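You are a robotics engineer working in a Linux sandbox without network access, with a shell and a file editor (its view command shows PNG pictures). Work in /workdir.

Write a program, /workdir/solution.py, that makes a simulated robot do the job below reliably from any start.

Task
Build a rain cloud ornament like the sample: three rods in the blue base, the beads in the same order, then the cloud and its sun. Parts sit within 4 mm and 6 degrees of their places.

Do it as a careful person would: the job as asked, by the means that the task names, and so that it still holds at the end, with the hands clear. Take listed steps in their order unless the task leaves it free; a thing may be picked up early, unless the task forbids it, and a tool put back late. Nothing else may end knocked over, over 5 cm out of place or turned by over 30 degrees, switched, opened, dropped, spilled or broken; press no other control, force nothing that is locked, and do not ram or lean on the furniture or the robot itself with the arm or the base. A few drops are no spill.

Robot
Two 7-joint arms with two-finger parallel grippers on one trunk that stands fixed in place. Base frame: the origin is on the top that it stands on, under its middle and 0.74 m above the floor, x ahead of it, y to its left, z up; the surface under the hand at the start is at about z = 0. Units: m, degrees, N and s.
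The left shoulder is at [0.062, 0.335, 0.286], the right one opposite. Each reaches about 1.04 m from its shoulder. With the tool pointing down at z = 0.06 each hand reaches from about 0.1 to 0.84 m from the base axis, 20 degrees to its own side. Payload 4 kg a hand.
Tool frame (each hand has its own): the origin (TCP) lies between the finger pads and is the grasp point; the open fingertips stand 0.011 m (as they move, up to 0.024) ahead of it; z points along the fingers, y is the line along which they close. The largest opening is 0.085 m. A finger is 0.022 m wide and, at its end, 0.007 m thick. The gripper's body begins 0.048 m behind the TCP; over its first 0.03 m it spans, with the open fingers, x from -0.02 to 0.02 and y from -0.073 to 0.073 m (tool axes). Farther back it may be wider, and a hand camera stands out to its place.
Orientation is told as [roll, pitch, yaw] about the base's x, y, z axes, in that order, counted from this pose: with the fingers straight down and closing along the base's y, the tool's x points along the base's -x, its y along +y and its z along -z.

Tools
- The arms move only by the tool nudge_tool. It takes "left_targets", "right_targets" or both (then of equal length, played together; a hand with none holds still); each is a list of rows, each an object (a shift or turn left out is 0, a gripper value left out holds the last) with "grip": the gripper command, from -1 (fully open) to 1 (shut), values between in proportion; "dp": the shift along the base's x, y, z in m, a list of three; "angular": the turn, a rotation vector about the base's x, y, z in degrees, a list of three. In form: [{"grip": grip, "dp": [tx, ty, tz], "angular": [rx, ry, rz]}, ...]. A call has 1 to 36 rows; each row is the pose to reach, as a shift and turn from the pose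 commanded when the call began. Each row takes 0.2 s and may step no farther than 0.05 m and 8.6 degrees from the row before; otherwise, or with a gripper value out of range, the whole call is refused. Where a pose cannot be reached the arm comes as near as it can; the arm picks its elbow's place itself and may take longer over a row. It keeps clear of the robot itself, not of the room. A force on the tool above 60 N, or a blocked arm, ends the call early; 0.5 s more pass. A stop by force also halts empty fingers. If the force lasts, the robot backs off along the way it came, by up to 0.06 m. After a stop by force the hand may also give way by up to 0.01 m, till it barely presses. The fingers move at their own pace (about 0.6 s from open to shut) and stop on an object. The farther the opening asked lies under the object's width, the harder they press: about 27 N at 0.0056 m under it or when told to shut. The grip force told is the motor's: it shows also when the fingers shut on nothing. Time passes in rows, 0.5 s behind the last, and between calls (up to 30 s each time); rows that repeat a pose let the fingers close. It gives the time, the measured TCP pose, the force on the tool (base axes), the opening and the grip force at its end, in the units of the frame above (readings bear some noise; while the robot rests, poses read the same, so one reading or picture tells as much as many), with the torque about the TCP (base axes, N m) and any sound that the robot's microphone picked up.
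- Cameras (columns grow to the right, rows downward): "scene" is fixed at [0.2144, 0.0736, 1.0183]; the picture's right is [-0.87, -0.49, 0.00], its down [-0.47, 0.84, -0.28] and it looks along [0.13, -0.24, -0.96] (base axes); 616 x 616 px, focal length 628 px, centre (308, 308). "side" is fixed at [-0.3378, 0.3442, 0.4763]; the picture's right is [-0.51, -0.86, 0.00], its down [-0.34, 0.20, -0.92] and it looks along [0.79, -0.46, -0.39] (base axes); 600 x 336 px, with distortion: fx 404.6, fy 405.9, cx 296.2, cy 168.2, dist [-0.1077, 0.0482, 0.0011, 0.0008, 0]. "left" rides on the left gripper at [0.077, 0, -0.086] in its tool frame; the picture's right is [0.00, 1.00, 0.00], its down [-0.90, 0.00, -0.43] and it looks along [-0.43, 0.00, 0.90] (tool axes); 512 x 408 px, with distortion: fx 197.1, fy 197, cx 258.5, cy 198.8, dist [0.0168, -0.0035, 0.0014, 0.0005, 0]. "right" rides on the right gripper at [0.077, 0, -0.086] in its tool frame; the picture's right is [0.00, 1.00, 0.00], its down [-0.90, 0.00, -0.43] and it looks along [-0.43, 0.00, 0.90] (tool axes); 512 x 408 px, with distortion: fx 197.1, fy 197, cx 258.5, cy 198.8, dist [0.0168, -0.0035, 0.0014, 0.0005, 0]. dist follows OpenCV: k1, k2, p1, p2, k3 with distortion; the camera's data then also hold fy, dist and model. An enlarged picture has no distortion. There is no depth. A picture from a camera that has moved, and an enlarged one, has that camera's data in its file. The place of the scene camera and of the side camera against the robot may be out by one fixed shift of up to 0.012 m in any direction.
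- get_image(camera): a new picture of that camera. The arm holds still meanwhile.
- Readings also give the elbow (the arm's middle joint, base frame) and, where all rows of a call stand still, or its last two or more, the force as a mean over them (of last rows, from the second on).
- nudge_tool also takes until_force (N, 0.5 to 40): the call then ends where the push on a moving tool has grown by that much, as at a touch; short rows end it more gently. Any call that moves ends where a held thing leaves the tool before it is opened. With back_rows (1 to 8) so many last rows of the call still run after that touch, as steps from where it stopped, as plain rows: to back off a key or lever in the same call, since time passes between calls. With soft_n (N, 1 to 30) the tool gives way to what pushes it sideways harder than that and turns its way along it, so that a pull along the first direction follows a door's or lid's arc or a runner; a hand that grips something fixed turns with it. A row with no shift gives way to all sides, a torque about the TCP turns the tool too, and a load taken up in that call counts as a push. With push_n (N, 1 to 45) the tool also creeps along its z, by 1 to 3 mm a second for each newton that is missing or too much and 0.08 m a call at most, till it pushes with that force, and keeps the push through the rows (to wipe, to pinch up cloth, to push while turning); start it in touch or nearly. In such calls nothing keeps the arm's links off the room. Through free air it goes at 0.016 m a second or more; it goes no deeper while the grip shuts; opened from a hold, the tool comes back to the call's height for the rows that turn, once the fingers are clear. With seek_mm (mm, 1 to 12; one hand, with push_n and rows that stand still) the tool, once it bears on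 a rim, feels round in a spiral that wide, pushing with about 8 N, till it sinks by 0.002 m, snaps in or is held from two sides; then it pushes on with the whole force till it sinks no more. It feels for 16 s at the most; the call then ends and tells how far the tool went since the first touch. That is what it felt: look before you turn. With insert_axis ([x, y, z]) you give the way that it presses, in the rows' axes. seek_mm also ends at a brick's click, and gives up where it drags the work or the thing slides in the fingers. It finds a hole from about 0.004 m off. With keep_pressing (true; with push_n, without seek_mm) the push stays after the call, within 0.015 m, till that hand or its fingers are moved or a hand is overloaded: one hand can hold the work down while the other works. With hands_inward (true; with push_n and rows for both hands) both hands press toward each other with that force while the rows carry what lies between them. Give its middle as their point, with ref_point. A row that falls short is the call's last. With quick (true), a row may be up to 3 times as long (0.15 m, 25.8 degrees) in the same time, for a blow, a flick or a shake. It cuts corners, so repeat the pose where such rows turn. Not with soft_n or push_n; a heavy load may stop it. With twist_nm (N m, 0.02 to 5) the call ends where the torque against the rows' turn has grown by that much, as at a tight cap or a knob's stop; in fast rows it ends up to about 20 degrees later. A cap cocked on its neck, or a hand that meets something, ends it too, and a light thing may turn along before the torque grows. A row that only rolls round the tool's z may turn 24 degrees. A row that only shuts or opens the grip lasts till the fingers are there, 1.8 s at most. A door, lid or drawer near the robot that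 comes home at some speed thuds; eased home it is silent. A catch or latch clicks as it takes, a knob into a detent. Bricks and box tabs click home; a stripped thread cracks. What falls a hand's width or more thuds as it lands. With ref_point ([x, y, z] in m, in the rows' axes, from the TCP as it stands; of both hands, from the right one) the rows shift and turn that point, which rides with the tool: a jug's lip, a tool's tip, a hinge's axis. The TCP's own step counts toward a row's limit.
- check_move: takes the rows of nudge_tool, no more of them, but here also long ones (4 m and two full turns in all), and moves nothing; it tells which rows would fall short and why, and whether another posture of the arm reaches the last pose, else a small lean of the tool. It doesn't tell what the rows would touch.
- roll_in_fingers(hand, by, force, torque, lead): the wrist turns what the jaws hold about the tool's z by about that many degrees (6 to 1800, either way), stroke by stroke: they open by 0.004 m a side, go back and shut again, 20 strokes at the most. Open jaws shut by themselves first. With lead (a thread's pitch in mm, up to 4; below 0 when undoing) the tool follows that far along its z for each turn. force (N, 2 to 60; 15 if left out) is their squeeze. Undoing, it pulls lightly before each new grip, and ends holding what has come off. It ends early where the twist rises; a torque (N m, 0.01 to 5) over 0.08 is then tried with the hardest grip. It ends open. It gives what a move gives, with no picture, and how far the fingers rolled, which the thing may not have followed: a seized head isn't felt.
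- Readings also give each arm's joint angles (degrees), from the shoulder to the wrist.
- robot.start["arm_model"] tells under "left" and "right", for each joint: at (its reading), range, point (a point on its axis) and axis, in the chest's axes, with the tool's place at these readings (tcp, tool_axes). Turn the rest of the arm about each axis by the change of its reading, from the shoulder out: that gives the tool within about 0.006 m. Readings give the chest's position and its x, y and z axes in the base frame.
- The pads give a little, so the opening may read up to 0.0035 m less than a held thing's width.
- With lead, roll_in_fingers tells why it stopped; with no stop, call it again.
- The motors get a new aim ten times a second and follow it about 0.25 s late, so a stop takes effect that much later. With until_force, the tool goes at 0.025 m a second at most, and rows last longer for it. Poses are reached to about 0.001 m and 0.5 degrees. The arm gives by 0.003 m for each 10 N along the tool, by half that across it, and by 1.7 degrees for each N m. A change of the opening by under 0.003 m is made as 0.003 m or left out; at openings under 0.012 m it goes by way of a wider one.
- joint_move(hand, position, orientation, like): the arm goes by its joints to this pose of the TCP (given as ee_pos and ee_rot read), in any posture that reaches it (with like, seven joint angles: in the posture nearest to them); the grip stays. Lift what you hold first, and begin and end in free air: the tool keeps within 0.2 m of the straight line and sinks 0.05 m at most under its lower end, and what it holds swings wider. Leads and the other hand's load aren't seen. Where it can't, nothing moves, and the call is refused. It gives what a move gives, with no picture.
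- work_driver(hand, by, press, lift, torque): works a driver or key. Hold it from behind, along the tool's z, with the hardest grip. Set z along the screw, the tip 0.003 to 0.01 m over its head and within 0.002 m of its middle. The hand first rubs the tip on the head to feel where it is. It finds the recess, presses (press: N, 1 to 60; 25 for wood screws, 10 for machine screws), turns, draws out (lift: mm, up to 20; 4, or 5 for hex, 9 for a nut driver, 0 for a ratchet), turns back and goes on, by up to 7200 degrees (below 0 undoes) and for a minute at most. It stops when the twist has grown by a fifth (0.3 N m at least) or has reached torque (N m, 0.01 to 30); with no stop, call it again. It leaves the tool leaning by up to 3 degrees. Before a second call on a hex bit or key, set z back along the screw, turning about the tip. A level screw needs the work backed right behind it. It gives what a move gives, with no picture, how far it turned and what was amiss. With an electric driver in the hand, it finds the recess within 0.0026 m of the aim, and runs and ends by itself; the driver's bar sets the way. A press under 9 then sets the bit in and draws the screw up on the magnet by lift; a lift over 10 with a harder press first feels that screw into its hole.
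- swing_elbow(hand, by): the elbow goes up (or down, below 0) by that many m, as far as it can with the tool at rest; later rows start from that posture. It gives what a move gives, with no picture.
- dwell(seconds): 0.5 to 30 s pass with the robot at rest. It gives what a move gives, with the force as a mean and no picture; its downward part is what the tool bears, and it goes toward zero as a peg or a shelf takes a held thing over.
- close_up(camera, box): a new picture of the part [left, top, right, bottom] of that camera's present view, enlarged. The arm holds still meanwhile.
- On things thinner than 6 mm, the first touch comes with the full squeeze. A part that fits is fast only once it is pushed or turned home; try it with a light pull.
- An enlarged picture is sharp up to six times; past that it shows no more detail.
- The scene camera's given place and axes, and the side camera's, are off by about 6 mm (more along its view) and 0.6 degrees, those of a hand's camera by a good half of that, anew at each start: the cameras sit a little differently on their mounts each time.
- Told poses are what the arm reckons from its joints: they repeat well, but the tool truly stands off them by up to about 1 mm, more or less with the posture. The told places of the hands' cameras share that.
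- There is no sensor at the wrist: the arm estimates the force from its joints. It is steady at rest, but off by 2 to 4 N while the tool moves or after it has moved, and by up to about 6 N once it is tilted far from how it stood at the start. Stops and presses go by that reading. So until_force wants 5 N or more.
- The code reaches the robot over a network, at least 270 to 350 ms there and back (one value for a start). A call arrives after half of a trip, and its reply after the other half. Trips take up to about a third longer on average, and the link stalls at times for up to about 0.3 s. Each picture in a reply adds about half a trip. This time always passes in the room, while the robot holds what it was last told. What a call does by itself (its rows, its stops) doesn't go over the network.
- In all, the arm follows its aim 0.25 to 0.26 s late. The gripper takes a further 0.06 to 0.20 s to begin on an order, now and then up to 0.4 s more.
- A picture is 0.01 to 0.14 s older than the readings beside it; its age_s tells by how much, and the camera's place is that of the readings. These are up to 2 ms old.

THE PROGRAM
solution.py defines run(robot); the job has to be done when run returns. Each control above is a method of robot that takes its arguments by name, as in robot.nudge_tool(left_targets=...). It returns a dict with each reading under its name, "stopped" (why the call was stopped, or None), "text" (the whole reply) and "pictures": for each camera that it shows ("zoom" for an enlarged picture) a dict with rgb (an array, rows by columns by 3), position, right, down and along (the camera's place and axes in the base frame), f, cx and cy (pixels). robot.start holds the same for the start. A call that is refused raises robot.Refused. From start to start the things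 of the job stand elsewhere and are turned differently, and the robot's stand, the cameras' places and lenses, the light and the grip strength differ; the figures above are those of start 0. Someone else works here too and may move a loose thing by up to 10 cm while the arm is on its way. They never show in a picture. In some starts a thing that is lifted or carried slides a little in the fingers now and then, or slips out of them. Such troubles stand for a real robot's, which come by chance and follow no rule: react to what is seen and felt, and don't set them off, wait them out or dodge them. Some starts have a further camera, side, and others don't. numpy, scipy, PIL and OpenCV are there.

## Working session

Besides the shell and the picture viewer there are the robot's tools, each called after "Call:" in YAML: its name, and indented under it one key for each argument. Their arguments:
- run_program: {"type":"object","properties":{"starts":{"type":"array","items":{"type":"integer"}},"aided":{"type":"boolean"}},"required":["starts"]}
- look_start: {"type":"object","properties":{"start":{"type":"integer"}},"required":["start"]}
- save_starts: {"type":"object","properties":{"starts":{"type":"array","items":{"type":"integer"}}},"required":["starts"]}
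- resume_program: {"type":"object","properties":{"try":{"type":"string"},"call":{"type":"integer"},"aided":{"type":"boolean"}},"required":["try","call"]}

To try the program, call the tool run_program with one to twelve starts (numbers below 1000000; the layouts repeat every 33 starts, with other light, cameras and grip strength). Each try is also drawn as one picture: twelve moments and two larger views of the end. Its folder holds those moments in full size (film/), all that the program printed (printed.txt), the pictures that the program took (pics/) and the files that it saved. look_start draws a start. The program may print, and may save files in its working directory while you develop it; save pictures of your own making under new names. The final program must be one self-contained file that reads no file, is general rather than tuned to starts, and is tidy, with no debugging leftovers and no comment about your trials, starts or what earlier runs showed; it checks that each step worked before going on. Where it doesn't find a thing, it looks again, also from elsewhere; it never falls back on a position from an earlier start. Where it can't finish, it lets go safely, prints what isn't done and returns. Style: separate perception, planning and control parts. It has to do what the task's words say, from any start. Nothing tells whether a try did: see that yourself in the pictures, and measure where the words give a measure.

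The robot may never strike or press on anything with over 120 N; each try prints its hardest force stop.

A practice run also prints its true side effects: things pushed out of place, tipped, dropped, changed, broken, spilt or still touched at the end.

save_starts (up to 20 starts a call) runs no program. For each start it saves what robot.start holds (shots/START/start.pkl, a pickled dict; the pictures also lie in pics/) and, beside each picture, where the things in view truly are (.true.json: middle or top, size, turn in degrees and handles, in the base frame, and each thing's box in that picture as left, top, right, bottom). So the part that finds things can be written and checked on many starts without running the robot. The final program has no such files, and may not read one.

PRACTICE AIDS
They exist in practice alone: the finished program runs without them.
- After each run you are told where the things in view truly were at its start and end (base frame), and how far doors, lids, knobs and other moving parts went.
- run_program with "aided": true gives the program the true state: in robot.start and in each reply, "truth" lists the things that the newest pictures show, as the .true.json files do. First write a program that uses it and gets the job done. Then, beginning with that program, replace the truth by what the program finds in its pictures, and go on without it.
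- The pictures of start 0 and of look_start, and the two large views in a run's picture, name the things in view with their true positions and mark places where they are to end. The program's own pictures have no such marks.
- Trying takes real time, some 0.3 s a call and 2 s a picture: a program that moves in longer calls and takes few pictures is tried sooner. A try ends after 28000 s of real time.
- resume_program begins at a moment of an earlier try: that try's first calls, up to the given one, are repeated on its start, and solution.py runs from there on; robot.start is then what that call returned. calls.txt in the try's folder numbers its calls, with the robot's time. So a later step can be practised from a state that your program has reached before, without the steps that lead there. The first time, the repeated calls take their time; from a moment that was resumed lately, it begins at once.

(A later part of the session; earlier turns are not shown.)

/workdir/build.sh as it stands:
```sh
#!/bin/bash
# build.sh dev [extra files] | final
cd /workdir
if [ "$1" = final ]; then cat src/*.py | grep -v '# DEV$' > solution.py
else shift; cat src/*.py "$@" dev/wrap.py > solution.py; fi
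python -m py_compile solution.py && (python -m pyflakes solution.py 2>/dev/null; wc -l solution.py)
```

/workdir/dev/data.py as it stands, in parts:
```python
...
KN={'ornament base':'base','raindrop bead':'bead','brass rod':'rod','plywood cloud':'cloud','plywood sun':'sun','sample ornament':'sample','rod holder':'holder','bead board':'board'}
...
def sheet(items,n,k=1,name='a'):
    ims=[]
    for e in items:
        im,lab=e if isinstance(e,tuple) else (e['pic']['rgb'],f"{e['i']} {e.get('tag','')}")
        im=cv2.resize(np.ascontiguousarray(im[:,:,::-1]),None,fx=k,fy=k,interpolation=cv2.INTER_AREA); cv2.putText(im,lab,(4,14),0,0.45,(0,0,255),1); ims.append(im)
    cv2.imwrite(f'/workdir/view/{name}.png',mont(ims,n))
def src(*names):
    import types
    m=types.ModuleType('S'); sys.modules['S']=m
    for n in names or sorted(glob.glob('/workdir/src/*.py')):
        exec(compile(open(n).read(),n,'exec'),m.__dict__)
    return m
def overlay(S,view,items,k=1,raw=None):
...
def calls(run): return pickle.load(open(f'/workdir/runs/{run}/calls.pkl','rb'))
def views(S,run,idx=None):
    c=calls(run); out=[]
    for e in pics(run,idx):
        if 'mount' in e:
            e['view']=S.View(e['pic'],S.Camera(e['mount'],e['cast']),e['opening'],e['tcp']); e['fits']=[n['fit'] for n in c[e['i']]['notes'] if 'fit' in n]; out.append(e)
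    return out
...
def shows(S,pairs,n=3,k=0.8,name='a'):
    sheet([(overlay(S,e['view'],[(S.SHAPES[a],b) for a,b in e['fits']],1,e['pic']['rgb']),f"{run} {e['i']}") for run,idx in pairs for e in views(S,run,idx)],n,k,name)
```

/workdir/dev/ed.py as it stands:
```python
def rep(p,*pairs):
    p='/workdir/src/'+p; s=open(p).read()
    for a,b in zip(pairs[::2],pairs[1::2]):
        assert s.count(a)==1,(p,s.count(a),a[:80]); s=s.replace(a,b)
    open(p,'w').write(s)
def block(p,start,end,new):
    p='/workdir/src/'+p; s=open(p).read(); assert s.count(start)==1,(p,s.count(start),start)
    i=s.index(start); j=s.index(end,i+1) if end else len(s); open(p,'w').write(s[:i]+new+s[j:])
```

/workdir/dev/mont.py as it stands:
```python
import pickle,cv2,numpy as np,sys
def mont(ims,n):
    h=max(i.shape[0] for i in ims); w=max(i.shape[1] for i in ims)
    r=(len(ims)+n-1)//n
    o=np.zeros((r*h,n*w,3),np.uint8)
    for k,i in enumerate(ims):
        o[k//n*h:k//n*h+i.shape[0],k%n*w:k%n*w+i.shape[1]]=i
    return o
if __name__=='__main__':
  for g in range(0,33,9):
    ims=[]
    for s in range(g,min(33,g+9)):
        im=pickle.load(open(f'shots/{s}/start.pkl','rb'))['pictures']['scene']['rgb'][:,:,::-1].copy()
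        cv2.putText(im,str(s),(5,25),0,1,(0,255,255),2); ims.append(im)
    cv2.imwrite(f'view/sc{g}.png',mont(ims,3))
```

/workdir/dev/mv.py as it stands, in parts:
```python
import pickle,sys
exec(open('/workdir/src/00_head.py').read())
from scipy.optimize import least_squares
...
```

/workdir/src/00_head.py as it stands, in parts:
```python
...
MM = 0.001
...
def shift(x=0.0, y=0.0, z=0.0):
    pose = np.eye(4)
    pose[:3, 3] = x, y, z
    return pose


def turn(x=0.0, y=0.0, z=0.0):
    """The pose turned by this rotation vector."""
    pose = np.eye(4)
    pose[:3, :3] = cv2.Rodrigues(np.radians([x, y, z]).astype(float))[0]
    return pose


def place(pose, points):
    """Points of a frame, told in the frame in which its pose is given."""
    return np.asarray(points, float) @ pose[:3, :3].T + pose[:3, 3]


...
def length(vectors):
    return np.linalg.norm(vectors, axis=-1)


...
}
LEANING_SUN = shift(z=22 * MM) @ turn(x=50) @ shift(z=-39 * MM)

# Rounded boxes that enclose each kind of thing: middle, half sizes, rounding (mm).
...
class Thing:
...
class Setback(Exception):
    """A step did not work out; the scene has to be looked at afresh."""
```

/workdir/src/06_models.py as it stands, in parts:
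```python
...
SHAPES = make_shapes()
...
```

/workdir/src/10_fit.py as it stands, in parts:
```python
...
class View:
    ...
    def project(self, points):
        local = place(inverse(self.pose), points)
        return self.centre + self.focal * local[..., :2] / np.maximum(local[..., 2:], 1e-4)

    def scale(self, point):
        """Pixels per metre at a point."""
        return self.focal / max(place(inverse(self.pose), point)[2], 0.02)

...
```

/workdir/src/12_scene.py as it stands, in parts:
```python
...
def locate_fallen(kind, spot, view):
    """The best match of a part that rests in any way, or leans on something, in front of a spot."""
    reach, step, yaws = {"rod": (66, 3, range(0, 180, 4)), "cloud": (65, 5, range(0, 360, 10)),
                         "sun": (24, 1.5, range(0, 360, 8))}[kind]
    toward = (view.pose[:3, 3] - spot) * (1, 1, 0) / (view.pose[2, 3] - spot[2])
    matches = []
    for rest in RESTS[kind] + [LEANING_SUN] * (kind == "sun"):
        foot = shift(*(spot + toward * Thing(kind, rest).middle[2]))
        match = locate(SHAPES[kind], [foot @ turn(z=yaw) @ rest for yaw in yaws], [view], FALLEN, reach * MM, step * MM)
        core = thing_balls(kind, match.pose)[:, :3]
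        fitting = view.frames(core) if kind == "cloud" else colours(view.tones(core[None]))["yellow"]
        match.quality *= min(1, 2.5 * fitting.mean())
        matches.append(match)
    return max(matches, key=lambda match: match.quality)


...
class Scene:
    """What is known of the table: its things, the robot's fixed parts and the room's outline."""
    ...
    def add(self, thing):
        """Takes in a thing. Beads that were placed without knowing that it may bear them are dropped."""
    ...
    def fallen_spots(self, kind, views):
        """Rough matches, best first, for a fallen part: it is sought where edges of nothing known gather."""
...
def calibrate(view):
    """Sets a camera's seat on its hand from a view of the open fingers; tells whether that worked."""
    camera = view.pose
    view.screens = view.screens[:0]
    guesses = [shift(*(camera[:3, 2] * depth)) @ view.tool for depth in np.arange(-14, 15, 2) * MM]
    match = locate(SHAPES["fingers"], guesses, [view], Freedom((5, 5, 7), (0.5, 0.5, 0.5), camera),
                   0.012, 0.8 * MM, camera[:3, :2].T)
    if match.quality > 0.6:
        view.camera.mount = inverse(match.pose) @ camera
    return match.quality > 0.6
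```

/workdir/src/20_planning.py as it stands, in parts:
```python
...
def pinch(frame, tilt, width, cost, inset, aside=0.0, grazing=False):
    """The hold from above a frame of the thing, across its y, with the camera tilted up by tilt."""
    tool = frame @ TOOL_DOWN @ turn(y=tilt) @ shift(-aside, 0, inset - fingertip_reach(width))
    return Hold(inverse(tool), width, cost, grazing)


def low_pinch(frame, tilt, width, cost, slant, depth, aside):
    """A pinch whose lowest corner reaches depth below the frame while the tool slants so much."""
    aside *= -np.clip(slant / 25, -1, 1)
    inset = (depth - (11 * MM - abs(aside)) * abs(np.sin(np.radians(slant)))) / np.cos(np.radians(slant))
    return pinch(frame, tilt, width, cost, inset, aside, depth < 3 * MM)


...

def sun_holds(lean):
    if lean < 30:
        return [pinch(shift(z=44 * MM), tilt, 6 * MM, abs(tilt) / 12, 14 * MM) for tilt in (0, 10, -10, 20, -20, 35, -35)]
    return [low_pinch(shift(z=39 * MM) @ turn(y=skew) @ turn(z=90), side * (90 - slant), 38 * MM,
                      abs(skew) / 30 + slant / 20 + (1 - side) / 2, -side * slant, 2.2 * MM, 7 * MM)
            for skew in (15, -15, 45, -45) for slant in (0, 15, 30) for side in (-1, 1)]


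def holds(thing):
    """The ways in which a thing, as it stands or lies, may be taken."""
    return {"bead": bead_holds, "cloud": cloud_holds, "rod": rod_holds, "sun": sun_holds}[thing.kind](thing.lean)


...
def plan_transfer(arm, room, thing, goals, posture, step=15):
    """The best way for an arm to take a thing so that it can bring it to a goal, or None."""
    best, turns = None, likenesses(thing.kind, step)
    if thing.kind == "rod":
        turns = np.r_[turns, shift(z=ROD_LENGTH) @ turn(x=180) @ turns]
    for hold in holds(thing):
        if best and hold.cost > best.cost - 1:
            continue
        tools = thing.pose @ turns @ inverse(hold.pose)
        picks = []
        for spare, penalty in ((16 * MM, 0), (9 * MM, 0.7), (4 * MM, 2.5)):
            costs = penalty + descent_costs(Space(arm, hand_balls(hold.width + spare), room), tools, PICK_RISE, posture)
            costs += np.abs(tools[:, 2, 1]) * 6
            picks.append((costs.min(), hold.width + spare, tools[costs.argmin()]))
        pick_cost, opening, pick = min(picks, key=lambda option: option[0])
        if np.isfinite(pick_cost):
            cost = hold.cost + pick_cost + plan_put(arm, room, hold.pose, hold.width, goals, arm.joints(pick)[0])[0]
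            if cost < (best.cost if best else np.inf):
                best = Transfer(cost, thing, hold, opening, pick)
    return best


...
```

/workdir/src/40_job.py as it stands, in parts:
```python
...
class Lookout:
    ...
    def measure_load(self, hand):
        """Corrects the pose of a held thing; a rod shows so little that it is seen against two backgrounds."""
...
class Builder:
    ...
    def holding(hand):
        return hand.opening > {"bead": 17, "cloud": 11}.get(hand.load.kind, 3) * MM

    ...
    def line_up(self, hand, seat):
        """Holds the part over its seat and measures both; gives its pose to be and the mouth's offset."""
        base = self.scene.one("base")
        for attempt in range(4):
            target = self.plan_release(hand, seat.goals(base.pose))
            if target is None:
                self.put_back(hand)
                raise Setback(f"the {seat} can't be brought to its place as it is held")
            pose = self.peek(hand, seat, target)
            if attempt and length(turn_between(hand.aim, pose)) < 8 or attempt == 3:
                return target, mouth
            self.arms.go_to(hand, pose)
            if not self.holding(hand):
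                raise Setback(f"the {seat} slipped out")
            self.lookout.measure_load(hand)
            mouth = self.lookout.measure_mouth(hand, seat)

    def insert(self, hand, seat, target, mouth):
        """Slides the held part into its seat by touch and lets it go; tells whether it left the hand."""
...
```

View /workdir/view/a.png

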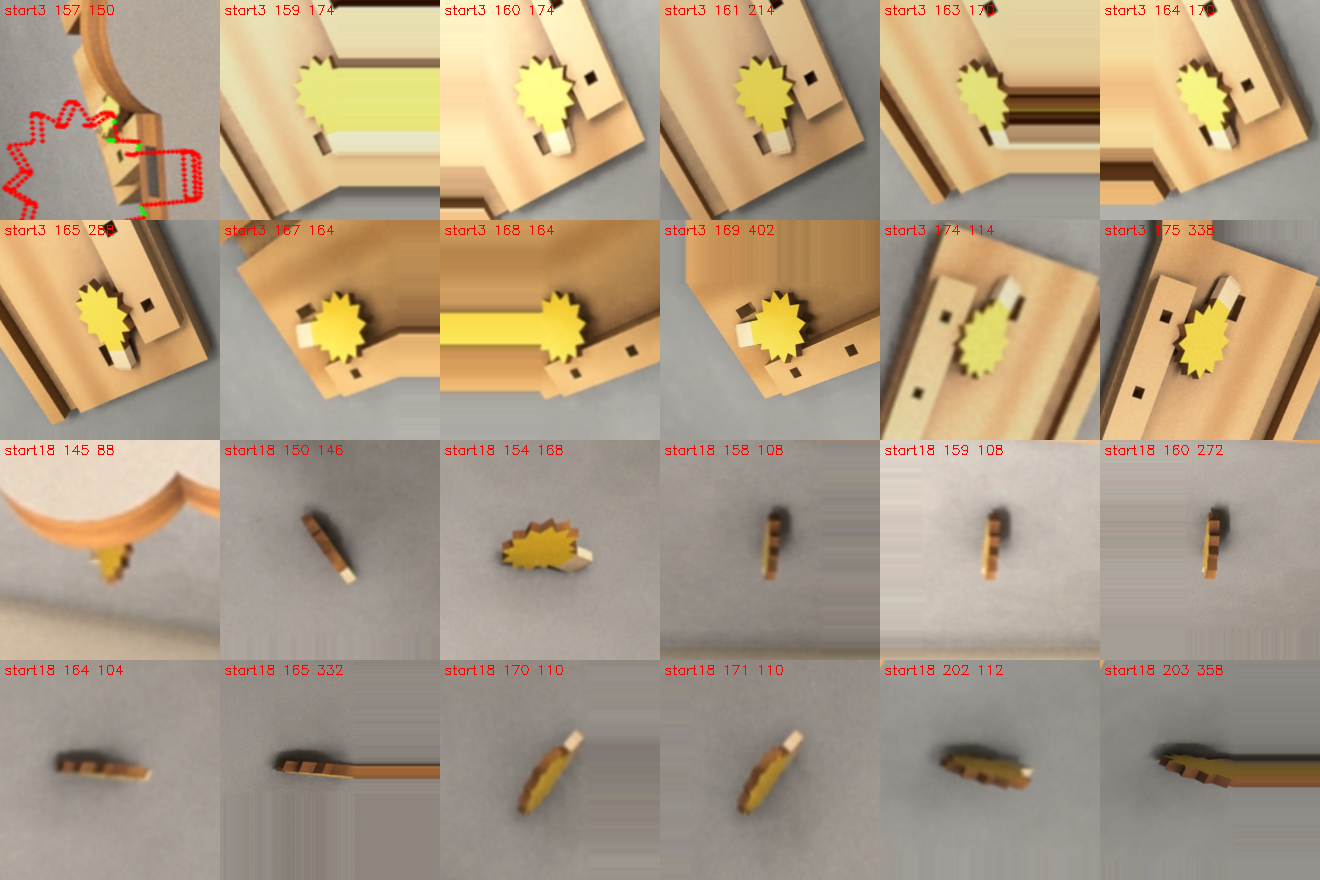

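```bash
cd /workdir && python - <<'E'
import sys; sys.path.insert(0,'dev')
from ed import *
rep('00_head.py','''LEANING_SUN = shift(z=22 * MM) @ turn(x=50) @ shift(z=-39 * MM)
''','''# A fallen sun may also stay on its rim, or lean on something with its head or either side.
ODD_RESTS = {"sun": [shift(z=height * MM) @ tilt @ shift(z=-39 * MM) for height, tilt in (
    (19, turn(y=71)), (22, turn(x=50)), (10, turn(y=30) @ turn(x=90)), (10, turn(y=-30) @ turn(x=90)))]}
''')
rep('12_scene.py','RESTS[kind] + [LEANING_SUN] * (kind == "sun")','RESTS[kind] + ODD_RESTS.get(kind, [])')
block('20_planning.py','def sun_holds','def holds','''def sun_holds(lean):
    disc = shift(z=39 * MM)
    tilts = (0, 10, 20, 35) if lean < 30 else (45, 60, 75, 90)
    faces = [pinch(disc, side * tilt, 6 * MM, tilt / 12, 9 * MM) for tilt in tilts for side in (1, -1)]
    rays = [low_pinch(disc @ turn(y=skew) @ turn(z=90), side * (90 - slant), 38 * MM,
                      abs(skew) / 30 + slant / 20 + (1 - side) / 2, -side * slant, 2.2 * MM, 7 * MM)
            for skew in (15, -15, 45, -45) for slant in (0, 15, 30) for side in (1, -1)]
    return faces if lean < 30 else rays + faces


''')
rep('20_planning.py','''            costs += np.abs(tools[:, 2, 1]) * 6
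''','''            costs += np.where(cant < 0.6, 6 * cant, np.inf)
''','''        picks = []
''','''        cant, picks = np.abs(tools[:, 2, 1]), []
''')
rep('40_job.py','''            if not self.holding(hand):
                raise Setback(f"the {seat} slipped out")
            self.lookout.measure_load(hand)
''','''            self.lookout.measure_load(hand)
            if not self.holding(hand):
                raise Setback(f"the {seat} slipped out")
''')
E
cat > /tmp/t.py <<'E'
import sys,time; sys.path.insert(0,'dev')
from data import *
S=src(); S.note=lambda *a,**k:None; items=[]
for r,i0 in (('015_start3',148),('015_start18',143),('015_start5',198),('015_start11',185)):
    c=calls(r); T=[t for x in c[i0:i0+30] for t in x['reply'].get('truth') or [] if KN[t['name']]=='sun'][-1]
    n=[n for x in c[i0:] for n in x['notes'] if 'things' in n][0]
    sc=S.Scene(S.MAST_SOLIDS,n['open']); sc.things=[S.Thing(*t) for t in n['things'] if t[0]!='sun']
    for e in views(S,r,range(i0,i0+30)):
        v=e['view']
        if v.shows(np.array([T['centre']]))[0] and c[e['i']]['args']['box'][1]==0 and c[e['i']]['args']['box'][3]==216:
            t0=time.time(); M=sc.fallen_spots('sun',[v]); print(r,e['i'],v.project(np.array(T['centre'])).round(),f'{time.time()-t0:.0f}s',[(round(float(m.quality),2),round(S.Thing('sun',m.pose).lean),int(S.length(T['centre']-S.place(m.pose,(0,0,.029)))*1000)) for m in M])
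E
python /tmp/t.py
```

```text
015_start3 159 [504. 220.] 0s []
015_start3 160 [ 53. 220.] 4s [(0.44, 86, 13)]
015_start3 163 [496. 232.] 0s []
015_start3 164 [ 44. 232.] 3s [(0.45, 84, 3)]
015_start3 167 [459. 225.] 3s []
015_start3 168 [  8. 225.] 0s []
015_start3 174 [186. 178.] 3s []
015_start3 177 [342. 179.] 4s [(0.48, 96, 5)]
015_start18 150 [170. 351.] 0s []
015_start18 154 [262. 188.] 4s [(0.49, 70, 1)]
015_start18 158 [485. 336.] 0s []
015_start18 159 [ 34. 337.] 10s [(0.45, 1, 195)]
015_start18 164 [417. 253.] 0s []
015_start18 170 [492. 104.] 4s [(0.44, 71, 3)]
015_start18 171 [ 41. 104.] 4s [(0.47, 70, 2)]
015_start5 209 [460. 124.] 0s []
015_start5 210 [  9. 124.] 0s []
015_start5 213 [461. 205.] 4s [(0.5, 0, 0)]
015_start5 214 [ 10. 205.] 6s [(0.7, 4, 127), (0.54, 0, 0)]
015_start11 193 [503. 120.] 0s []
015_start11 194 [ 52. 120.] 3s []
015_start11 203 [476. 294.] 0s []
015_start11 204 [ 25. 294.] 0s []
015_start11 207 [435. 226.] 3s [(0.49, 0, 0)]
```

```bash
cd /workdir && cat > /tmp/u.py <<'E'
import sys,time; sys.path.insert(0,'dev')
from data import *
S=src(); items=[]
for r,i in (('015_start26',241),('015_start26',248),('015_start5',226),('015_start3',186)):
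    e=views(S,r,[i])[0]; v=e['view']; p=[b for a,b in e['fits'] if a=='sun'][0]; c=S.place(p,(0,0,.03)); h=int(v.scale(c)*.038)
    im=overlay(S,v,[(S.SHAPES['sun'],p)],3,e['pic']['rgb']); items.append((cv2.resize(cv2.getRectSubPix(im,(6*h,6*h),tuple(3*v.project(c))),(620,620),interpolation=cv2.INTER_AREA),f'{r} {i}'))
sheet(items,2)
E
python /tmp/u.py
```

```text
(no output)
```

View /workdir/view/a.png

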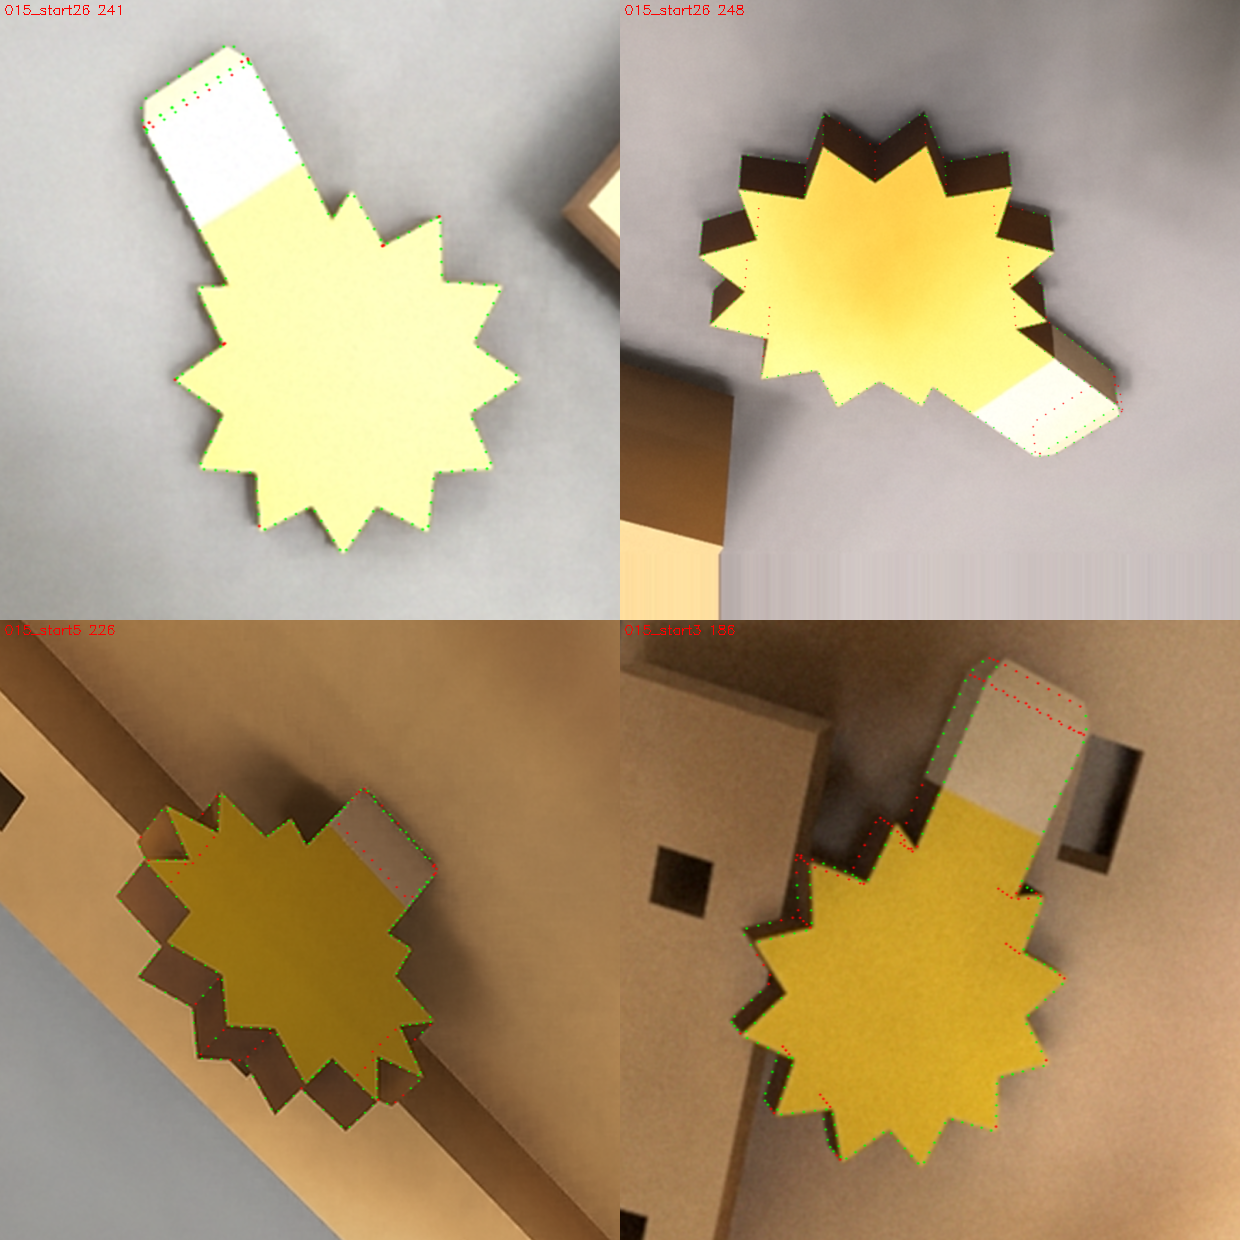

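```bash
cd /workdir && python - <<'E'
import sys; sys.path.insert(0,'dev')
from ed import *
rep('12_scene.py','min(1, 2.5 * fitting.mean())','min(1.2 if kind == "sun" else 1, 2.5 * fitting.mean())')
rep('40_job.py','''            if match.quality > 0.6:
                self.scene.add(Thing(kind, match.pose))

    def look_at''','''            if match.quality > (0.5 if kind == "sun" else 0.6):
                self.scene.add(Thing(kind, match.pose))

    def look_at''')
E
./build.sh dev; python dev/mock.py 015_start3 015_start18
```

```text
2148 solution.py
015_start18 14 [] picks 14 maxcost 5.8 []
015_start3 14 [] picks 14 maxcost 5.4 []
```

Call:
run_program:
  starts: [32,3,7,16,18,20,21,22,23,24]
  aided: true

```text
start 32: the program ran to its end; ended at 956 s after 479 calls; force stops 0; side effects: none; picture: runs/016_start32/film.png
truly, at the start (base frame, m): ornament base middle [0.275, 0.004, 0.015], turned -162.0 degrees; raindrop bead middle [0.172, 0.158, 0.014], turned -157.0 degrees; raindrop bead middle [-0.027, 0.273, 0.014], turned 95.0 degrees; raindrop bead middle [0.032, 0.159, 0.026], turned -79.0 degrees; raindrop bead middle [-0.123, 0.147, 0.014], turned 148.0 degrees; raindrop bead middle [-0.074, 0.218, 0.01], turned 158.0 degrees; raindrop bead middle [0.105, 0.052, 0.014], turned 7.0 degrees; raindrop bead middle [-0.1, 0.224, 0.014], turned 39.0 degrees; raindrop bead middle [0.122, -0.028, 0.014], turned -106.0 degrees; raindrop bead middle [0.156, 0.105, 0.014], turned 37.0 degrees; brass rod middle [0.307, -0.139, 0.076], turned -34.0 degrees; brass rod middle [0.344, -0.165, 0.076], turned -34.0 degrees; brass rod middle [0.381, -0.19, 0.076], turned -34.0 degrees; plywood cloud middle [0.467, -0.124, 0.029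], turned 7.0 degrees; plywood sun middle [0.372, -0.238, 0.039], turned -34.0 degrees; sample ornament middle [0.494, 0.082, 0.121], turned -56.0 degrees
truly, at the end (base frame, m): ornament base middle [0.275, 0.004, 0.015], turned -162.0 degrees; raindrop bead middle [0.276, 0.004, 0.071], turned -159.0 degrees; raindrop bead middle [0.235, -0.009, 0.044], turned -36.0 degrees; raindrop bead middle [0.275, 0.004, 0.044], turned -49.0 degrees; raindrop bead middle [0.235, -0.009, 0.071], turned 112.0 degrees; raindrop bead middle [0.235, -0.008, 0.098], turned -79.0 degrees; raindrop bead middle [0.275, 0.004, 0.098], turned -52.0 degrees; raindrop bead middle [0.315, 0.018, 0.071], turned 44.0 degrees; raindrop bead middle [0.315, 0.018, 0.098], turned -122.0 degrees; raindrop bead middle [0.315, 0.017, 0.044], turned 25.0 degrees; brass rod middle [0.235, -0.009, 0.072], turned -26.0 degrees; brass rod middle [0.315, 0.017, 0.072], turned 3.0 degrees; brass rod middle [0.275, 0.004, 0.072], turned 18.0 degrees; plywood cloud middle [0.274, 0.004, 0.151], turned -162.0 degrees; plywood sun middle [0.236, -0.009, 0.172], turned 19.0 degrees; sample ornament middle [0.494, 0.082, 0.121], turned -56.0 degrees
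The ornament is built.

start 3: the program ran to its end; ended at 665 s after 360 calls; force stops 0; side effects: none; picture: runs/016_start3/film.png
truly, at the start (base frame, m): ornament base middle [0.191, 0.15, 0.015], turned 3.0 degrees; raindrop bead middle [0.391, 0.209, 0.014], turned -73.0 degrees; raindrop bead middle [0.274, 0.332, 0.026], turned 165.0 degrees; raindrop bead middle [0.421, 0.298, 0.014], turned -14.0 degrees; raindrop bead middle [0.4, 0.438, 0.014], turned 160.0 degrees; raindrop bead middle [0.294, 0.476, 0.014], turned -79.0 degrees; raindrop bead middle [0.339, 0.46, 0.014], turned 18.0 degrees; raindrop bead middle [0.176, 0.412, 0.014], turned -41.0 degrees; raindrop bead middle [0.413, 0.166, 0.014], turned -88.0 degrees; raindrop bead middle [0.222, 0.475, 0.014], turned -59.0 degrees; brass rod middle [0.219, -0.008, 0.076], turned -61.0 degrees; brass rod middle [0.241, -0.047, 0.076], turned -61.0 degrees; brass rod middle [0.263, -0.087, 0.076], turned -61.0 degrees; plywood cloud middle [0.447, -0.152, 0.029], turned 89.0 degrees; plywood sun middle [0.233, -0.126, 0.039], turned -61.0 degrees; bead board middle [0.292, 0.325, 0.01], turned -89.0 degrees
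truly, at the end (base frame, m): ornament base middle [0.191, 0.15, 0.015], turned 3.0 degrees; raindrop bead middle [0.191, 0.151, 0.071], turned -84.0 degrees; raindrop bead middle [0.19, 0.151, 0.098], turned -155.0 degrees; raindrop bead middle [0.149, 0.148, 0.098], turned 51.0 degrees; raindrop bead middle [0.233, 0.153, 0.071], turned 132.0 degrees; raindrop bead middle [0.232, 0.153, 0.098], turned -136.0 degrees; raindrop bead middle [0.233, 0.153, 0.044], turned 86.0 degrees; raindrop bead middle [0.149, 0.148, 0.071], turned 19.0 degrees; raindrop bead middle [0.191, 0.151, 0.044], turned -126.0 degrees; raindrop bead middle [0.149, 0.148, 0.044], turned -138.0 degrees; brass rod middle [0.191, 0.151, 0.072], turned -56.0 degrees; brass rod middle [0.149, 0.148, 0.072], turned -56.0 degrees; brass rod middle [0.233, 0.153, 0.072], turned -55.0 degrees; plywood cloud middle [0.191, 0.151, 0.151], turned 4.0 degrees; plywood sun middle [0.232, 0.153, 0.172], turned 4.0 degrees; bead board middle [0.292, 0.325, 0.01], turned -89.0 degrees
The ornament is built.

start 7: the program ran to its end; ended at 630 s after 357 calls; force stops 0; side effects: none; picture: runs/016_start7/film.png
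truly, at the start (base frame, m): ornament base middle [0.276, -0.212, 0.015], turned 155.0 degrees; raindrop bead middle [0.201, 0.182, 0.014], turned 98.0 degrees; raindrop bead middle [0.417, -0.011, 0.014], turned 52.0 degrees; raindrop bead middle [0.278, 0.226, 0.014], turned -39.0 degrees; raindrop bead middle [0.445, 0.178, 0.014], turned -79.0 degrees; raindrop bead middle [0.346, 0.204, 0.014], turned 164.0 degrees; raindrop bead middle [0.366, -0.072, 0.014], turned 120.0 degrees; raindrop bead middle [0.456, -0.176, 0.014], turned -135.0 degrees; raindrop bead middle [0.133, 0.0, 0.026], turned 147.0 degrees; raindrop bead middle [0.447, 0.11, 0.014], turned -154.0 degrees; brass rod middle [0.338, -0.355, 0.076], turned -98.0 degrees; brass rod middle [0.332, -0.4, 0.076], turned -98.0 degrees; brass rod middle [0.326, -0.445, 0.076], turned -98.0 degrees; plywood cloud middle [0.432, -0.283, 0.029], turned 62.0 degrees; plywood sun middle [0.279, -0.458, 0.039], turned -98.0 degrees; rod holder middle [0.281, -0.403, 0.02], turned -98.0 degrees
truly, at the end (base frame, m): ornament base middle [0.276, -0.212, 0.015], turned 155.0 degrees; raindrop bead middle [0.238, -0.195, 0.098], turned -31.0 degrees; raindrop bead middle [0.238, -0.195, 0.044], turned 4.0 degrees; raindrop bead middle [0.239, -0.195, 0.071], turned -51.0 degrees; raindrop bead middle [0.277, -0.212, 0.044], turned -111.0 degrees; raindrop bead middle [0.315, -0.23, 0.044], turned -156.0 degrees; raindrop bead middle [0.315, -0.23, 0.071], turned 87.0 degrees; raindrop bead middle [0.276, -0.213, 0.098], turned -135.0 degrees; raindrop bead middle [0.315, -0.231, 0.098], turned 160.0 degrees; raindrop bead middle [0.276, -0.212, 0.071], turned -179.0 degrees; brass rod middle [0.277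, -0.212, 0.072], turned -99.0 degrees; brass rod middle [0.315, -0.23, 0.072], turned -69.0 degrees; brass rod middle [0.238, -0.195, 0.072], turned -54.0 degrees; plywood cloud middle [0.276, -0.212, 0.151], turned 155.0 degrees; plywood sun middle [0.239, -0.195, 0.172], turned -24.0 degrees; bead board middle [0.214, -0.014, 0.01], turned -64.0 degrees
The ornament is built.

start 16: the program ran to its end; ended at 838 s after 454 calls; force stops 0; side effects: none; picture: runs/016_start16/film.png
truly, at the start (base frame, m): ornament base middle [0.419, -0.116, 0.015], turned -25.0 degrees; raindrop bead middle [0.281, 0.21, 0.014], turned -62.0 degrees; raindrop bead middle [0.471, -0.012, 0.014], turned -69.0 degrees; raindrop bead middle [0.371, 0.218, 0.014], turned 82.0 degrees; raindrop bead middle [0.187, 0.024, 0.026], turned -157.0 degrees; raindrop bead middle [0.211, -0.196, 0.014], turned -46.0 degrees; raindrop bead middle [0.233, 0.142, 0.014], turned -30.0 degrees; raindrop bead middle [0.22, 0.195, 0.014], turned -55.0 degrees; raindrop bead middle [0.313, -0.022, 0.011], turned 55.0 degrees; raindrop bead middle [0.246, -0.117, 0.014], turned -92.0 degrees; brass rod middle [0.326, -0.337, 0.076], turned -120.0 degrees; brass rod middle [0.304, -0.376, 0.076], turned -120.0 degrees; brass rod middle [0.281, -0.415, 0.076], turned -120.0 degrees; plywood cloud middle [0.462, -0.277, 0.029], turned -111.0 degrees; plywood sun middle [0.232, -0.41, 0.039], turned -120.0 degrees; sample ornament middle [0.617, -0.216, 0.121], turned -63.0 degrees
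truly, at the end (base frame, m): ornament base middle [0.419, -0.116, 0.015], turned -25.0 degrees; raindrop bead middle [0.419, -0.116, 0.071], turned 25.0 degrees; raindrop bead middle [0.419, -0.116, 0.098], turned -63.0 degrees; raindrop bead middle [0.419, -0.116, 0.044], turned -8.0 degrees; raindrop bead middle [0.381, -0.099, 0.098], turned -145.0 degrees; raindrop bead middle [0.457, -0.133, 0.098], turned 133.0 degrees; raindrop bead middle [0.38, -0.099, 0.071], turned 6.0 degrees; raindrop bead middle [0.457, -0.134, 0.044], turned -118.0 degrees; raindrop bead middle [0.457, -0.133, 0.071], turned 52.0 degrees; raindrop bead middle [0.38, -0.099, 0.044], turned -21.0 degrees; brass rod middle [0.419, -0.116, 0.072], turned -79.0 degrees; brass rod middle [0.381, -0.098, 0.072], turned -115.0 degrees; brass rod middle [0.457, -0.134, 0.072], turned -71.0 degrees; plywood cloud middle [0.42, -0.116, 0.151], turned -25.0 degrees; plywood sun middle [0.457, -0.134, 0.172], turned -24.0 degrees; sample ornament middle [0.617, -0.216, 0.121], turned -63.0 degrees
The ornament is built.

start 18: the program ran to its end; ended at 610 s after 351 calls; force stops 0; side effects: none; picture: runs/016_start18/film.png
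truly, at the start (base frame, m): ornament base middle [0.321, -0.237, 0.015], turned 75.0 degrees; raindrop bead middle [0.124, 0.127, 0.014], turned 132.0 degrees; raindrop bead middle [0.049, 0.069, 0.014], turned -50.0 degrees; raindrop bead middle [0.069, 0.117, 0.014], turned 57.0 degrees; raindrop bead middle [0.208, 0.164, 0.014], turned 139.0 degrees; raindrop bead middle [0.184, 0.015, 0.014], turned -33.0 degrees; raindrop bead middle [0.293, -0.117, 0.014], turned 113.0 degrees; raindrop bead middle [0.404, -0.063, 0.014], turned -4.0 degrees; raindrop bead middle [0.38, -0.02, 0.014], turned -139.0 degrees; raindrop bead middle [0.329, 0.018, 0.014], turned 136.0 degrees; brass rod middle [0.549, -0.213, 0.076], turned -51.0 degrees; brass rod middle [0.578, -0.248, 0.076], turned -51.0 degrees; brass rod middle [0.606, -0.282, 0.076], turned -51.0 degrees; plywood cloud middle [0.432, -0.105, 0.029], turned 52.0 degrees; plywood sun middle [0.584, -0.326, 0.039], turned -51.0 degrees; rod holder middle [0.546, -0.287, 0.02], turned -51.0 degrees
truly, at the end (base frame, m): ornament base middle [0.321, -0.237, 0.015], turned 75.0 degrees; raindrop bead middle [0.332, -0.197, 0.098], turned 110.0 degrees; raindrop bead middle [0.332, -0.197, 0.044], turned -51.0 degrees; raindrop bead middle [0.332, -0.196, 0.071], turned -1.0 degrees; raindrop bead middle [0.312, -0.278, 0.098], turned 110.0 degrees; raindrop bead middle [0.31, -0.278, 0.044], turned -58.0 degrees; raindrop bead middle [0.311, -0.278, 0.071], turned 138.0 degrees; raindrop bead middle [0.321, -0.237, 0.098], turned -20.0 degrees; raindrop bead middle [0.321, -0.237, 0.044], turned -175.0 degrees; raindrop bead middle [0.321, -0.237, 0.071], turned 109.0 degrees; brass rod middle [0.321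, -0.237, 0.072], turned -30.0 degrees; brass rod middle [0.311, -0.278, 0.072], turned -15.0 degrees; brass rod middle [0.332, -0.197, 0.072], turned -31.0 degrees; plywood cloud middle [0.322, -0.236, 0.151], turned 75.0 degrees; plywood sun middle [0.332, -0.197, 0.172], turned -105.0 degrees; bead board middle [0.154, -0.073, 0.01], turned -31.0 degrees
The ornament is built.

start 20: the program ran to its end; ended at 638 s after 362 calls; force stops 0; side effects: none; picture: runs/016_start20/film.png
truly, at the start (base frame, m): ornament base middle [0.312, -0.095, 0.015], turned 105.0 degrees; raindrop bead middle [0.281, 0.217, 0.026], turned -16.0 degrees; raindrop bead middle [0.303, 0.302, 0.014], turned -6.0 degrees; raindrop bead middle [0.188, -0.028, 0.014], turned 15.0 degrees; raindrop bead middle [0.399, -0.127, 0.014], turned 141.0 degrees; raindrop bead middle [0.41, 0.287, 0.014], turned -101.0 degrees; raindrop bead middle [0.376, 0.336, 0.014], turned -115.0 degrees; raindrop bead middle [0.228, 0.309, 0.014], turned 37.0 degrees; raindrop bead middle [0.435, 0.006, 0.014], turned -121.0 degrees; raindrop bead middle [0.445, -0.072, 0.014], turned -33.0 degrees; brass rod middle [0.444, -0.259, 0.076], turned -107.0 degrees; brass rod middle [0.43, -0.302, 0.076], turned -107.0 degrees; brass rod middle [0.417, -0.345, 0.076], turned -107.0 degrees; plywood cloud middle [0.171, -0.233, 0.029], turned -95.0 degrees; plywood sun middle [0.369, -0.351, 0.039], turned -107.0 degrees; sample ornament middle [0.611, -0.278, 0.121], turned -60.0 degrees
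truly, at the end (base frame, m): ornament base middle [0.312, -0.095, 0.015], turned 105.0 degrees; raindrop bead middle [0.323, -0.136, 0.044], turned -65.0 degrees; raindrop bead middle [0.323, -0.135, 0.071], turned 1.0 degrees; raindrop bead middle [0.324, -0.136, 0.098], turned 36.0 degrees; raindrop bead middle [0.3, -0.054, 0.071], turned -171.0 degrees; raindrop bead middle [0.301, -0.054, 0.098], turned -55.0 degrees; raindrop bead middle [0.301, -0.054, 0.044], turned -40.0 degrees; raindrop bead middle [0.312, -0.095, 0.098], turned 26.0 degrees; raindrop bead middle [0.312, -0.095, 0.044], turned -90.0 degrees; raindrop bead middle [0.311, -0.095, 0.071], turned 8.0 degrees; brass rod middle [0.301, -0.054, 0.072], turned -104.0 degrees; brass rod middle [0.312, -0.095, 0.072], turned -60.0 degrees; brass rod middle [0.323, -0.135, 0.072], turned -43.0 degrees; plywood cloud middle [0.312, -0.094, 0.151], turned 105.0 degrees; plywood sun middle [0.301, -0.054, 0.172], turned -74.0 degrees; rod holder middle [0.38, -0.297, 0.02], turned -107.0 degrees
The ornament is built.

start 21: the program ran to its end; ended at 625 s after 392 calls; force stops 0; side effects: none; picture: runs/016_start21/film.png
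truly, at the start (base frame, m): ornament base middle [0.415, -0.189, 0.015], turned -170.0 degrees; raindrop bead middle [0.309, -0.03, 0.014], turned -16.0 degrees; raindrop bead middle [0.446, 0.147, 0.014], turned -81.0 degrees; raindrop bead middle [0.289, -0.076, 0.014], turned 64.0 degrees; raindrop bead middle [0.265, -0.147, 0.014], turned 147.0 degrees; raindrop bead middle [0.411, -0.081, 0.014], turned 34.0 degrees; raindrop bead middle [0.197, -0.203, 0.014], turned -67.0 degrees; raindrop bead middle [0.451, -0.287, 0.014], turned -180.0 degrees; raindrop bead middle [0.361, 0.171, 0.026], turned -134.0 degrees; raindrop bead middle [0.361, -0.013, 0.014], turned -76.0 degrees; brass rod middle [0.285, -0.299, 0.076], turned -69.0 degrees; brass rod middle [0.301, -0.341, 0.076], turned -69.0 degrees; brass rod middle [0.316, -0.383, 0.076], turned -69.0 degrees; plywood cloud middle [0.521, -0.382, 0.029], turned 54.0 degrees; plywood sun middle [0.281, -0.417, 0.039], turned -69.0 degrees; sample ornament middle [0.631, -0.153, 0.121], turned -105.0 degrees
truly, at the end (base frame, m): ornament base middle [0.415, -0.189, 0.015], turned -170.0 degrees; raindrop bead middle [0.374, -0.197, 0.098], turned -55.0 degrees; raindrop bead middle [0.373, -0.196, 0.044], turned -163.0 degrees; raindrop bead middle [0.457, -0.182, 0.098], turned 39.0 degrees; raindrop bead middle [0.415, -0.189, 0.044], turned 160.0 degrees; raindrop bead middle [0.415, -0.189, 0.071], turned 45.0 degrees; raindrop bead middle [0.415, -0.19, 0.098], turned -70.0 degrees; raindrop bead middle [0.457, -0.182, 0.071], turned -156.0 degrees; raindrop bead middle [0.373, -0.197, 0.071], turned 150.0 degrees; raindrop bead middle [0.456, -0.182, 0.044], turned -28.0 degrees; brass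 rod middle [0.415, -0.189, 0.072], turned -35.0 degrees; brass rod middle [0.457, -0.182, 0.072], turned -35.0 degrees; brass rod middle [0.374, -0.196, 0.072], turned -35.0 degrees; plywood cloud middle [0.415, -0.191, 0.151], turned -170.0 degrees; plywood sun middle [0.375, -0.198, 0.172], turned 10.0 degrees; sample ornament middle [0.631, -0.153, 0.121], turned -105.0 degrees
The ornament is built.

start 22: the program ran to its end; ended at 889 s after 430 calls; force stops 0; side effects: none; picture: runs/016_start22/film.png
truly, at the start (base frame, m): ornament base middle [0.187, -0.195, 0.015], turned 137.0 degrees; raindrop bead middle [0.403, -0.016, 0.014], turned 48.0 degrees; raindrop bead middle [0.252, 0.007, 0.026], turned -21.0 degrees; raindrop bead middle [0.166, 0.152, 0.014], turned -135.0 degrees; raindrop bead middle [0.282, -0.044, 0.014], turned 83.0 degrees; raindrop bead middle [0.379, 0.165, 0.014], turned -91.0 degrees; raindrop bead middle [0.328, -0.157, 0.014], turned -92.0 degrees; raindrop bead middle [0.349, -0.274, 0.014], turned -28.0 degrees; raindrop bead middle [0.419, -0.161, 0.014], turned 136.0 degrees; raindrop bead middle [0.352, -0.096, 0.014], turned 52.0 degrees; brass rod middle [0.306, -0.362, 0.076], turned -89.0 degrees; brass rod middle [0.306, -0.407, 0.076], turned -89.0 degrees; brass rod middle [0.307, -0.452, 0.076], turned -89.0 degrees; plywood cloud middle [0.392, -0.582, 0.029], turned 77.0 degrees; plywood sun middle [0.263, -0.473, 0.039], turned -89.0 degrees; sample ornament middle [0.593, -0.377, 0.121], turned -91.0 degrees
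truly, at the end (base frame, m): ornament base middle [0.187, -0.195, 0.015], turned 137.0 degrees; raindrop bead middle [0.217, -0.224, 0.044], turned 23.0 degrees; raindrop bead middle [0.157, -0.166, 0.044], turned -23.0 degrees; raindrop bead middle [0.156, -0.166, 0.071], turned 98.0 degrees; raindrop bead middle [0.218, -0.224, 0.098], turned 85.0 degrees; raindrop bead middle [0.157, -0.167, 0.098], turned -109.0 degrees; raindrop bead middle [0.188, -0.196, 0.098], turned -100.0 degrees; raindrop bead middle [0.218, -0.225, 0.071], turned -28.0 degrees; raindrop bead middle [0.188, -0.195, 0.044], turned 138.0 degrees; raindrop bead middle [0.187, -0.195, 0.071], turned 33.0 degrees; brass rod middle [0.187, -0.195, 0.072], turned -104.0 degrees; brass rod middle [0.218, -0.224, 0.072], turned -58.0 degrees; plywood cloud middle [0.187, -0.195, 0.151], turned 137.0 degrees; plywood sun middle [0.26, -0.27, 0.003], turned -11.0 degrees; rod holder middle [0.257, -0.418, 0.02], turned -89.0 degrees; bead board middle [0.222, 0.053, 0.01], turned -97.0 degrees
Not done: sun (the sun is out of the hands' reach)

start 23: the program ran to its end; ended at 604 s after 351 calls; force stops 0; side effects: none; picture: runs/016_start23/film.png
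truly, at the start (base frame, m): ornament base middle [0.256, -0.176, 0.015], turned 78.0 degrees; raindrop bead middle [0.283, 0.237, 0.014], turned 38.0 degrees; raindrop bead middle [0.482, 0.143, 0.014], turned 141.0 degrees; raindrop bead middle [0.458, 0.01, 0.014], turned 145.0 degrees; raindrop bead middle [0.389, -0.173, 0.014], turned -107.0 degrees; raindrop bead middle [0.229, 0.212, 0.014], turned 89.0 degrees; raindrop bead middle [0.419, -0.124, 0.014], turned 37.0 degrees; raindrop bead middle [0.413, 0.205, 0.014], turned -160.0 degrees; raindrop bead middle [0.34, 0.192, 0.014], turned -169.0 degrees; raindrop bead middle [0.335, -0.038, 0.014], turned -93.0 degrees; brass rod middle [0.398, -0.321, 0.076], turned -90.0 degrees; brass rod middle [0.398, -0.366, 0.076], turned -90.0 degrees; brass rod middle [0.398, -0.411, 0.076], turned -90.0 degrees; plywood cloud middle [0.205, -0.472, 0.029], turned -35.0 degrees; plywood sun middle [0.353, -0.431, 0.039], turned -90.0 degrees; sample ornament middle [0.528, -0.414, 0.121], turned -107.0 degrees
truly, at the end (base frame, m): ornament base middle [0.256, -0.176, 0.015], turned 78.0 degrees; raindrop bead middle [0.247, -0.217, 0.044], turned -65.0 degrees; raindrop bead middle [0.248, -0.217, 0.071], turned 85.0 degrees; raindrop bead middle [0.247, -0.218, 0.098], turned 119.0 degrees; raindrop bead middle [0.256, -0.176, 0.044], turned -122.0 degrees; raindrop bead middle [0.264, -0.135, 0.098], turned 72.0 degrees; raindrop bead middle [0.256, -0.176, 0.098], turned 9.0 degrees; raindrop bead middle [0.264, -0.135, 0.044], turned 118.0 degrees; raindrop bead middle [0.265, -0.135, 0.071], turned 162.0 degrees; raindrop bead middle [0.255, -0.176, 0.071], turned -91.0 degrees; brass rod middle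 [0.256, -0.176, 0.072], turned -103.0 degrees; brass rod middle [0.247, -0.217, 0.072], turned -133.0 degrees; brass rod middle [0.265, -0.135, 0.072], turned -87.0 degrees; plywood cloud middle [0.257, -0.175, 0.151], turned 78.0 degrees; plywood sun middle [0.265, -0.135, 0.172], turned 78.0 degrees; rod holder middle [0.348, -0.376, 0.02], turned -90.0 degrees
The ornament is built.

start 24: the program ran to its end; ended at 604 s after 371 calls; force stops 4, the hardest at 60 N; side effects: none; picture: runs/016_start24/film.png
truly, at the start (base frame, m): ornament base middle [0.361, -0.087, 0.015], turned 39.0 degrees; raindrop bead middle [0.259, 0.075, 0.014], turned 142.0 degrees; raindrop bead middle [0.129, 0.116, 0.014], turned -31.0 degrees; raindrop bead middle [0.19, 0.177, 0.014], turned -30.0 degrees; raindrop bead middle [0.252, -0.223, 0.014], turned -97.0 degrees; raindrop bead middle [0.339, -0.242, 0.014], turned -9.0 degrees; raindrop bead middle [0.236, -0.016, 0.026], turned -176.0 degrees; raindrop bead middle [0.432, -0.124, 0.014], turned 130.0 degrees; raindrop bead middle [0.411, -0.238, 0.014], turned 147.0 degrees; raindrop bead middle [0.34, -0.329, 0.014], turned 131.0 degrees; brass rod middle [0.509, -0.25, 0.076], turned -49.0 degrees; brass rod middle [0.538, -0.284, 0.076], turned -49.0 degrees; brass rod middle [0.568, -0.318, 0.076], turned -49.0 degrees; plywood cloud middle [0.612, -0.402, 0.029], turned -133.0 degrees; plywood sun middle [0.547, -0.362, 0.039], turned -49.0 degrees; sample ornament middle [0.661, -0.043, 0.121], turned -19.0 degrees
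truly, at the end (base frame, m): ornament base middle [0.361, -0.087, 0.015], turned 39.0 degrees; raindrop bead middle [0.361, -0.086, 0.071], turned 108.0 degrees; raindrop bead middle [0.362, -0.087, 0.098], turned -79.0 degrees; raindrop bead middle [0.362, -0.087, 0.044], turned -50.0 degrees; raindrop bead middle [0.394, -0.061, 0.071], turned -128.0 degrees; raindrop bead middle [0.329, -0.114, 0.044], turned 24.0 degrees; raindrop bead middle [0.329, -0.113, 0.071], turned 106.0 degrees; raindrop bead middle [0.393, -0.06, 0.044], turned 148.0 degrees; raindrop bead middle [0.329, -0.113, 0.098], turned 177.0 degrees; raindrop bead middle [0.394, -0.061, 0.098], turned 104.0 degrees; brass rod middle [0.361, -0.087, 0.072], turned -5.0 degrees; brass rod middle [0.329, -0.114, 0.072], turned -6.0 degrees; brass rod middle [0.394, -0.061, 0.072], turned -6.0 degrees; plywood cloud middle [0.363, -0.086, 0.151], turned 39.0 degrees; plywood sun middle [0.395, -0.061, 0.172], turned 39.0 degrees; bead board middle [0.178, -0.035, 0.01], turned -40.0 degrees
The ornament is built.
```

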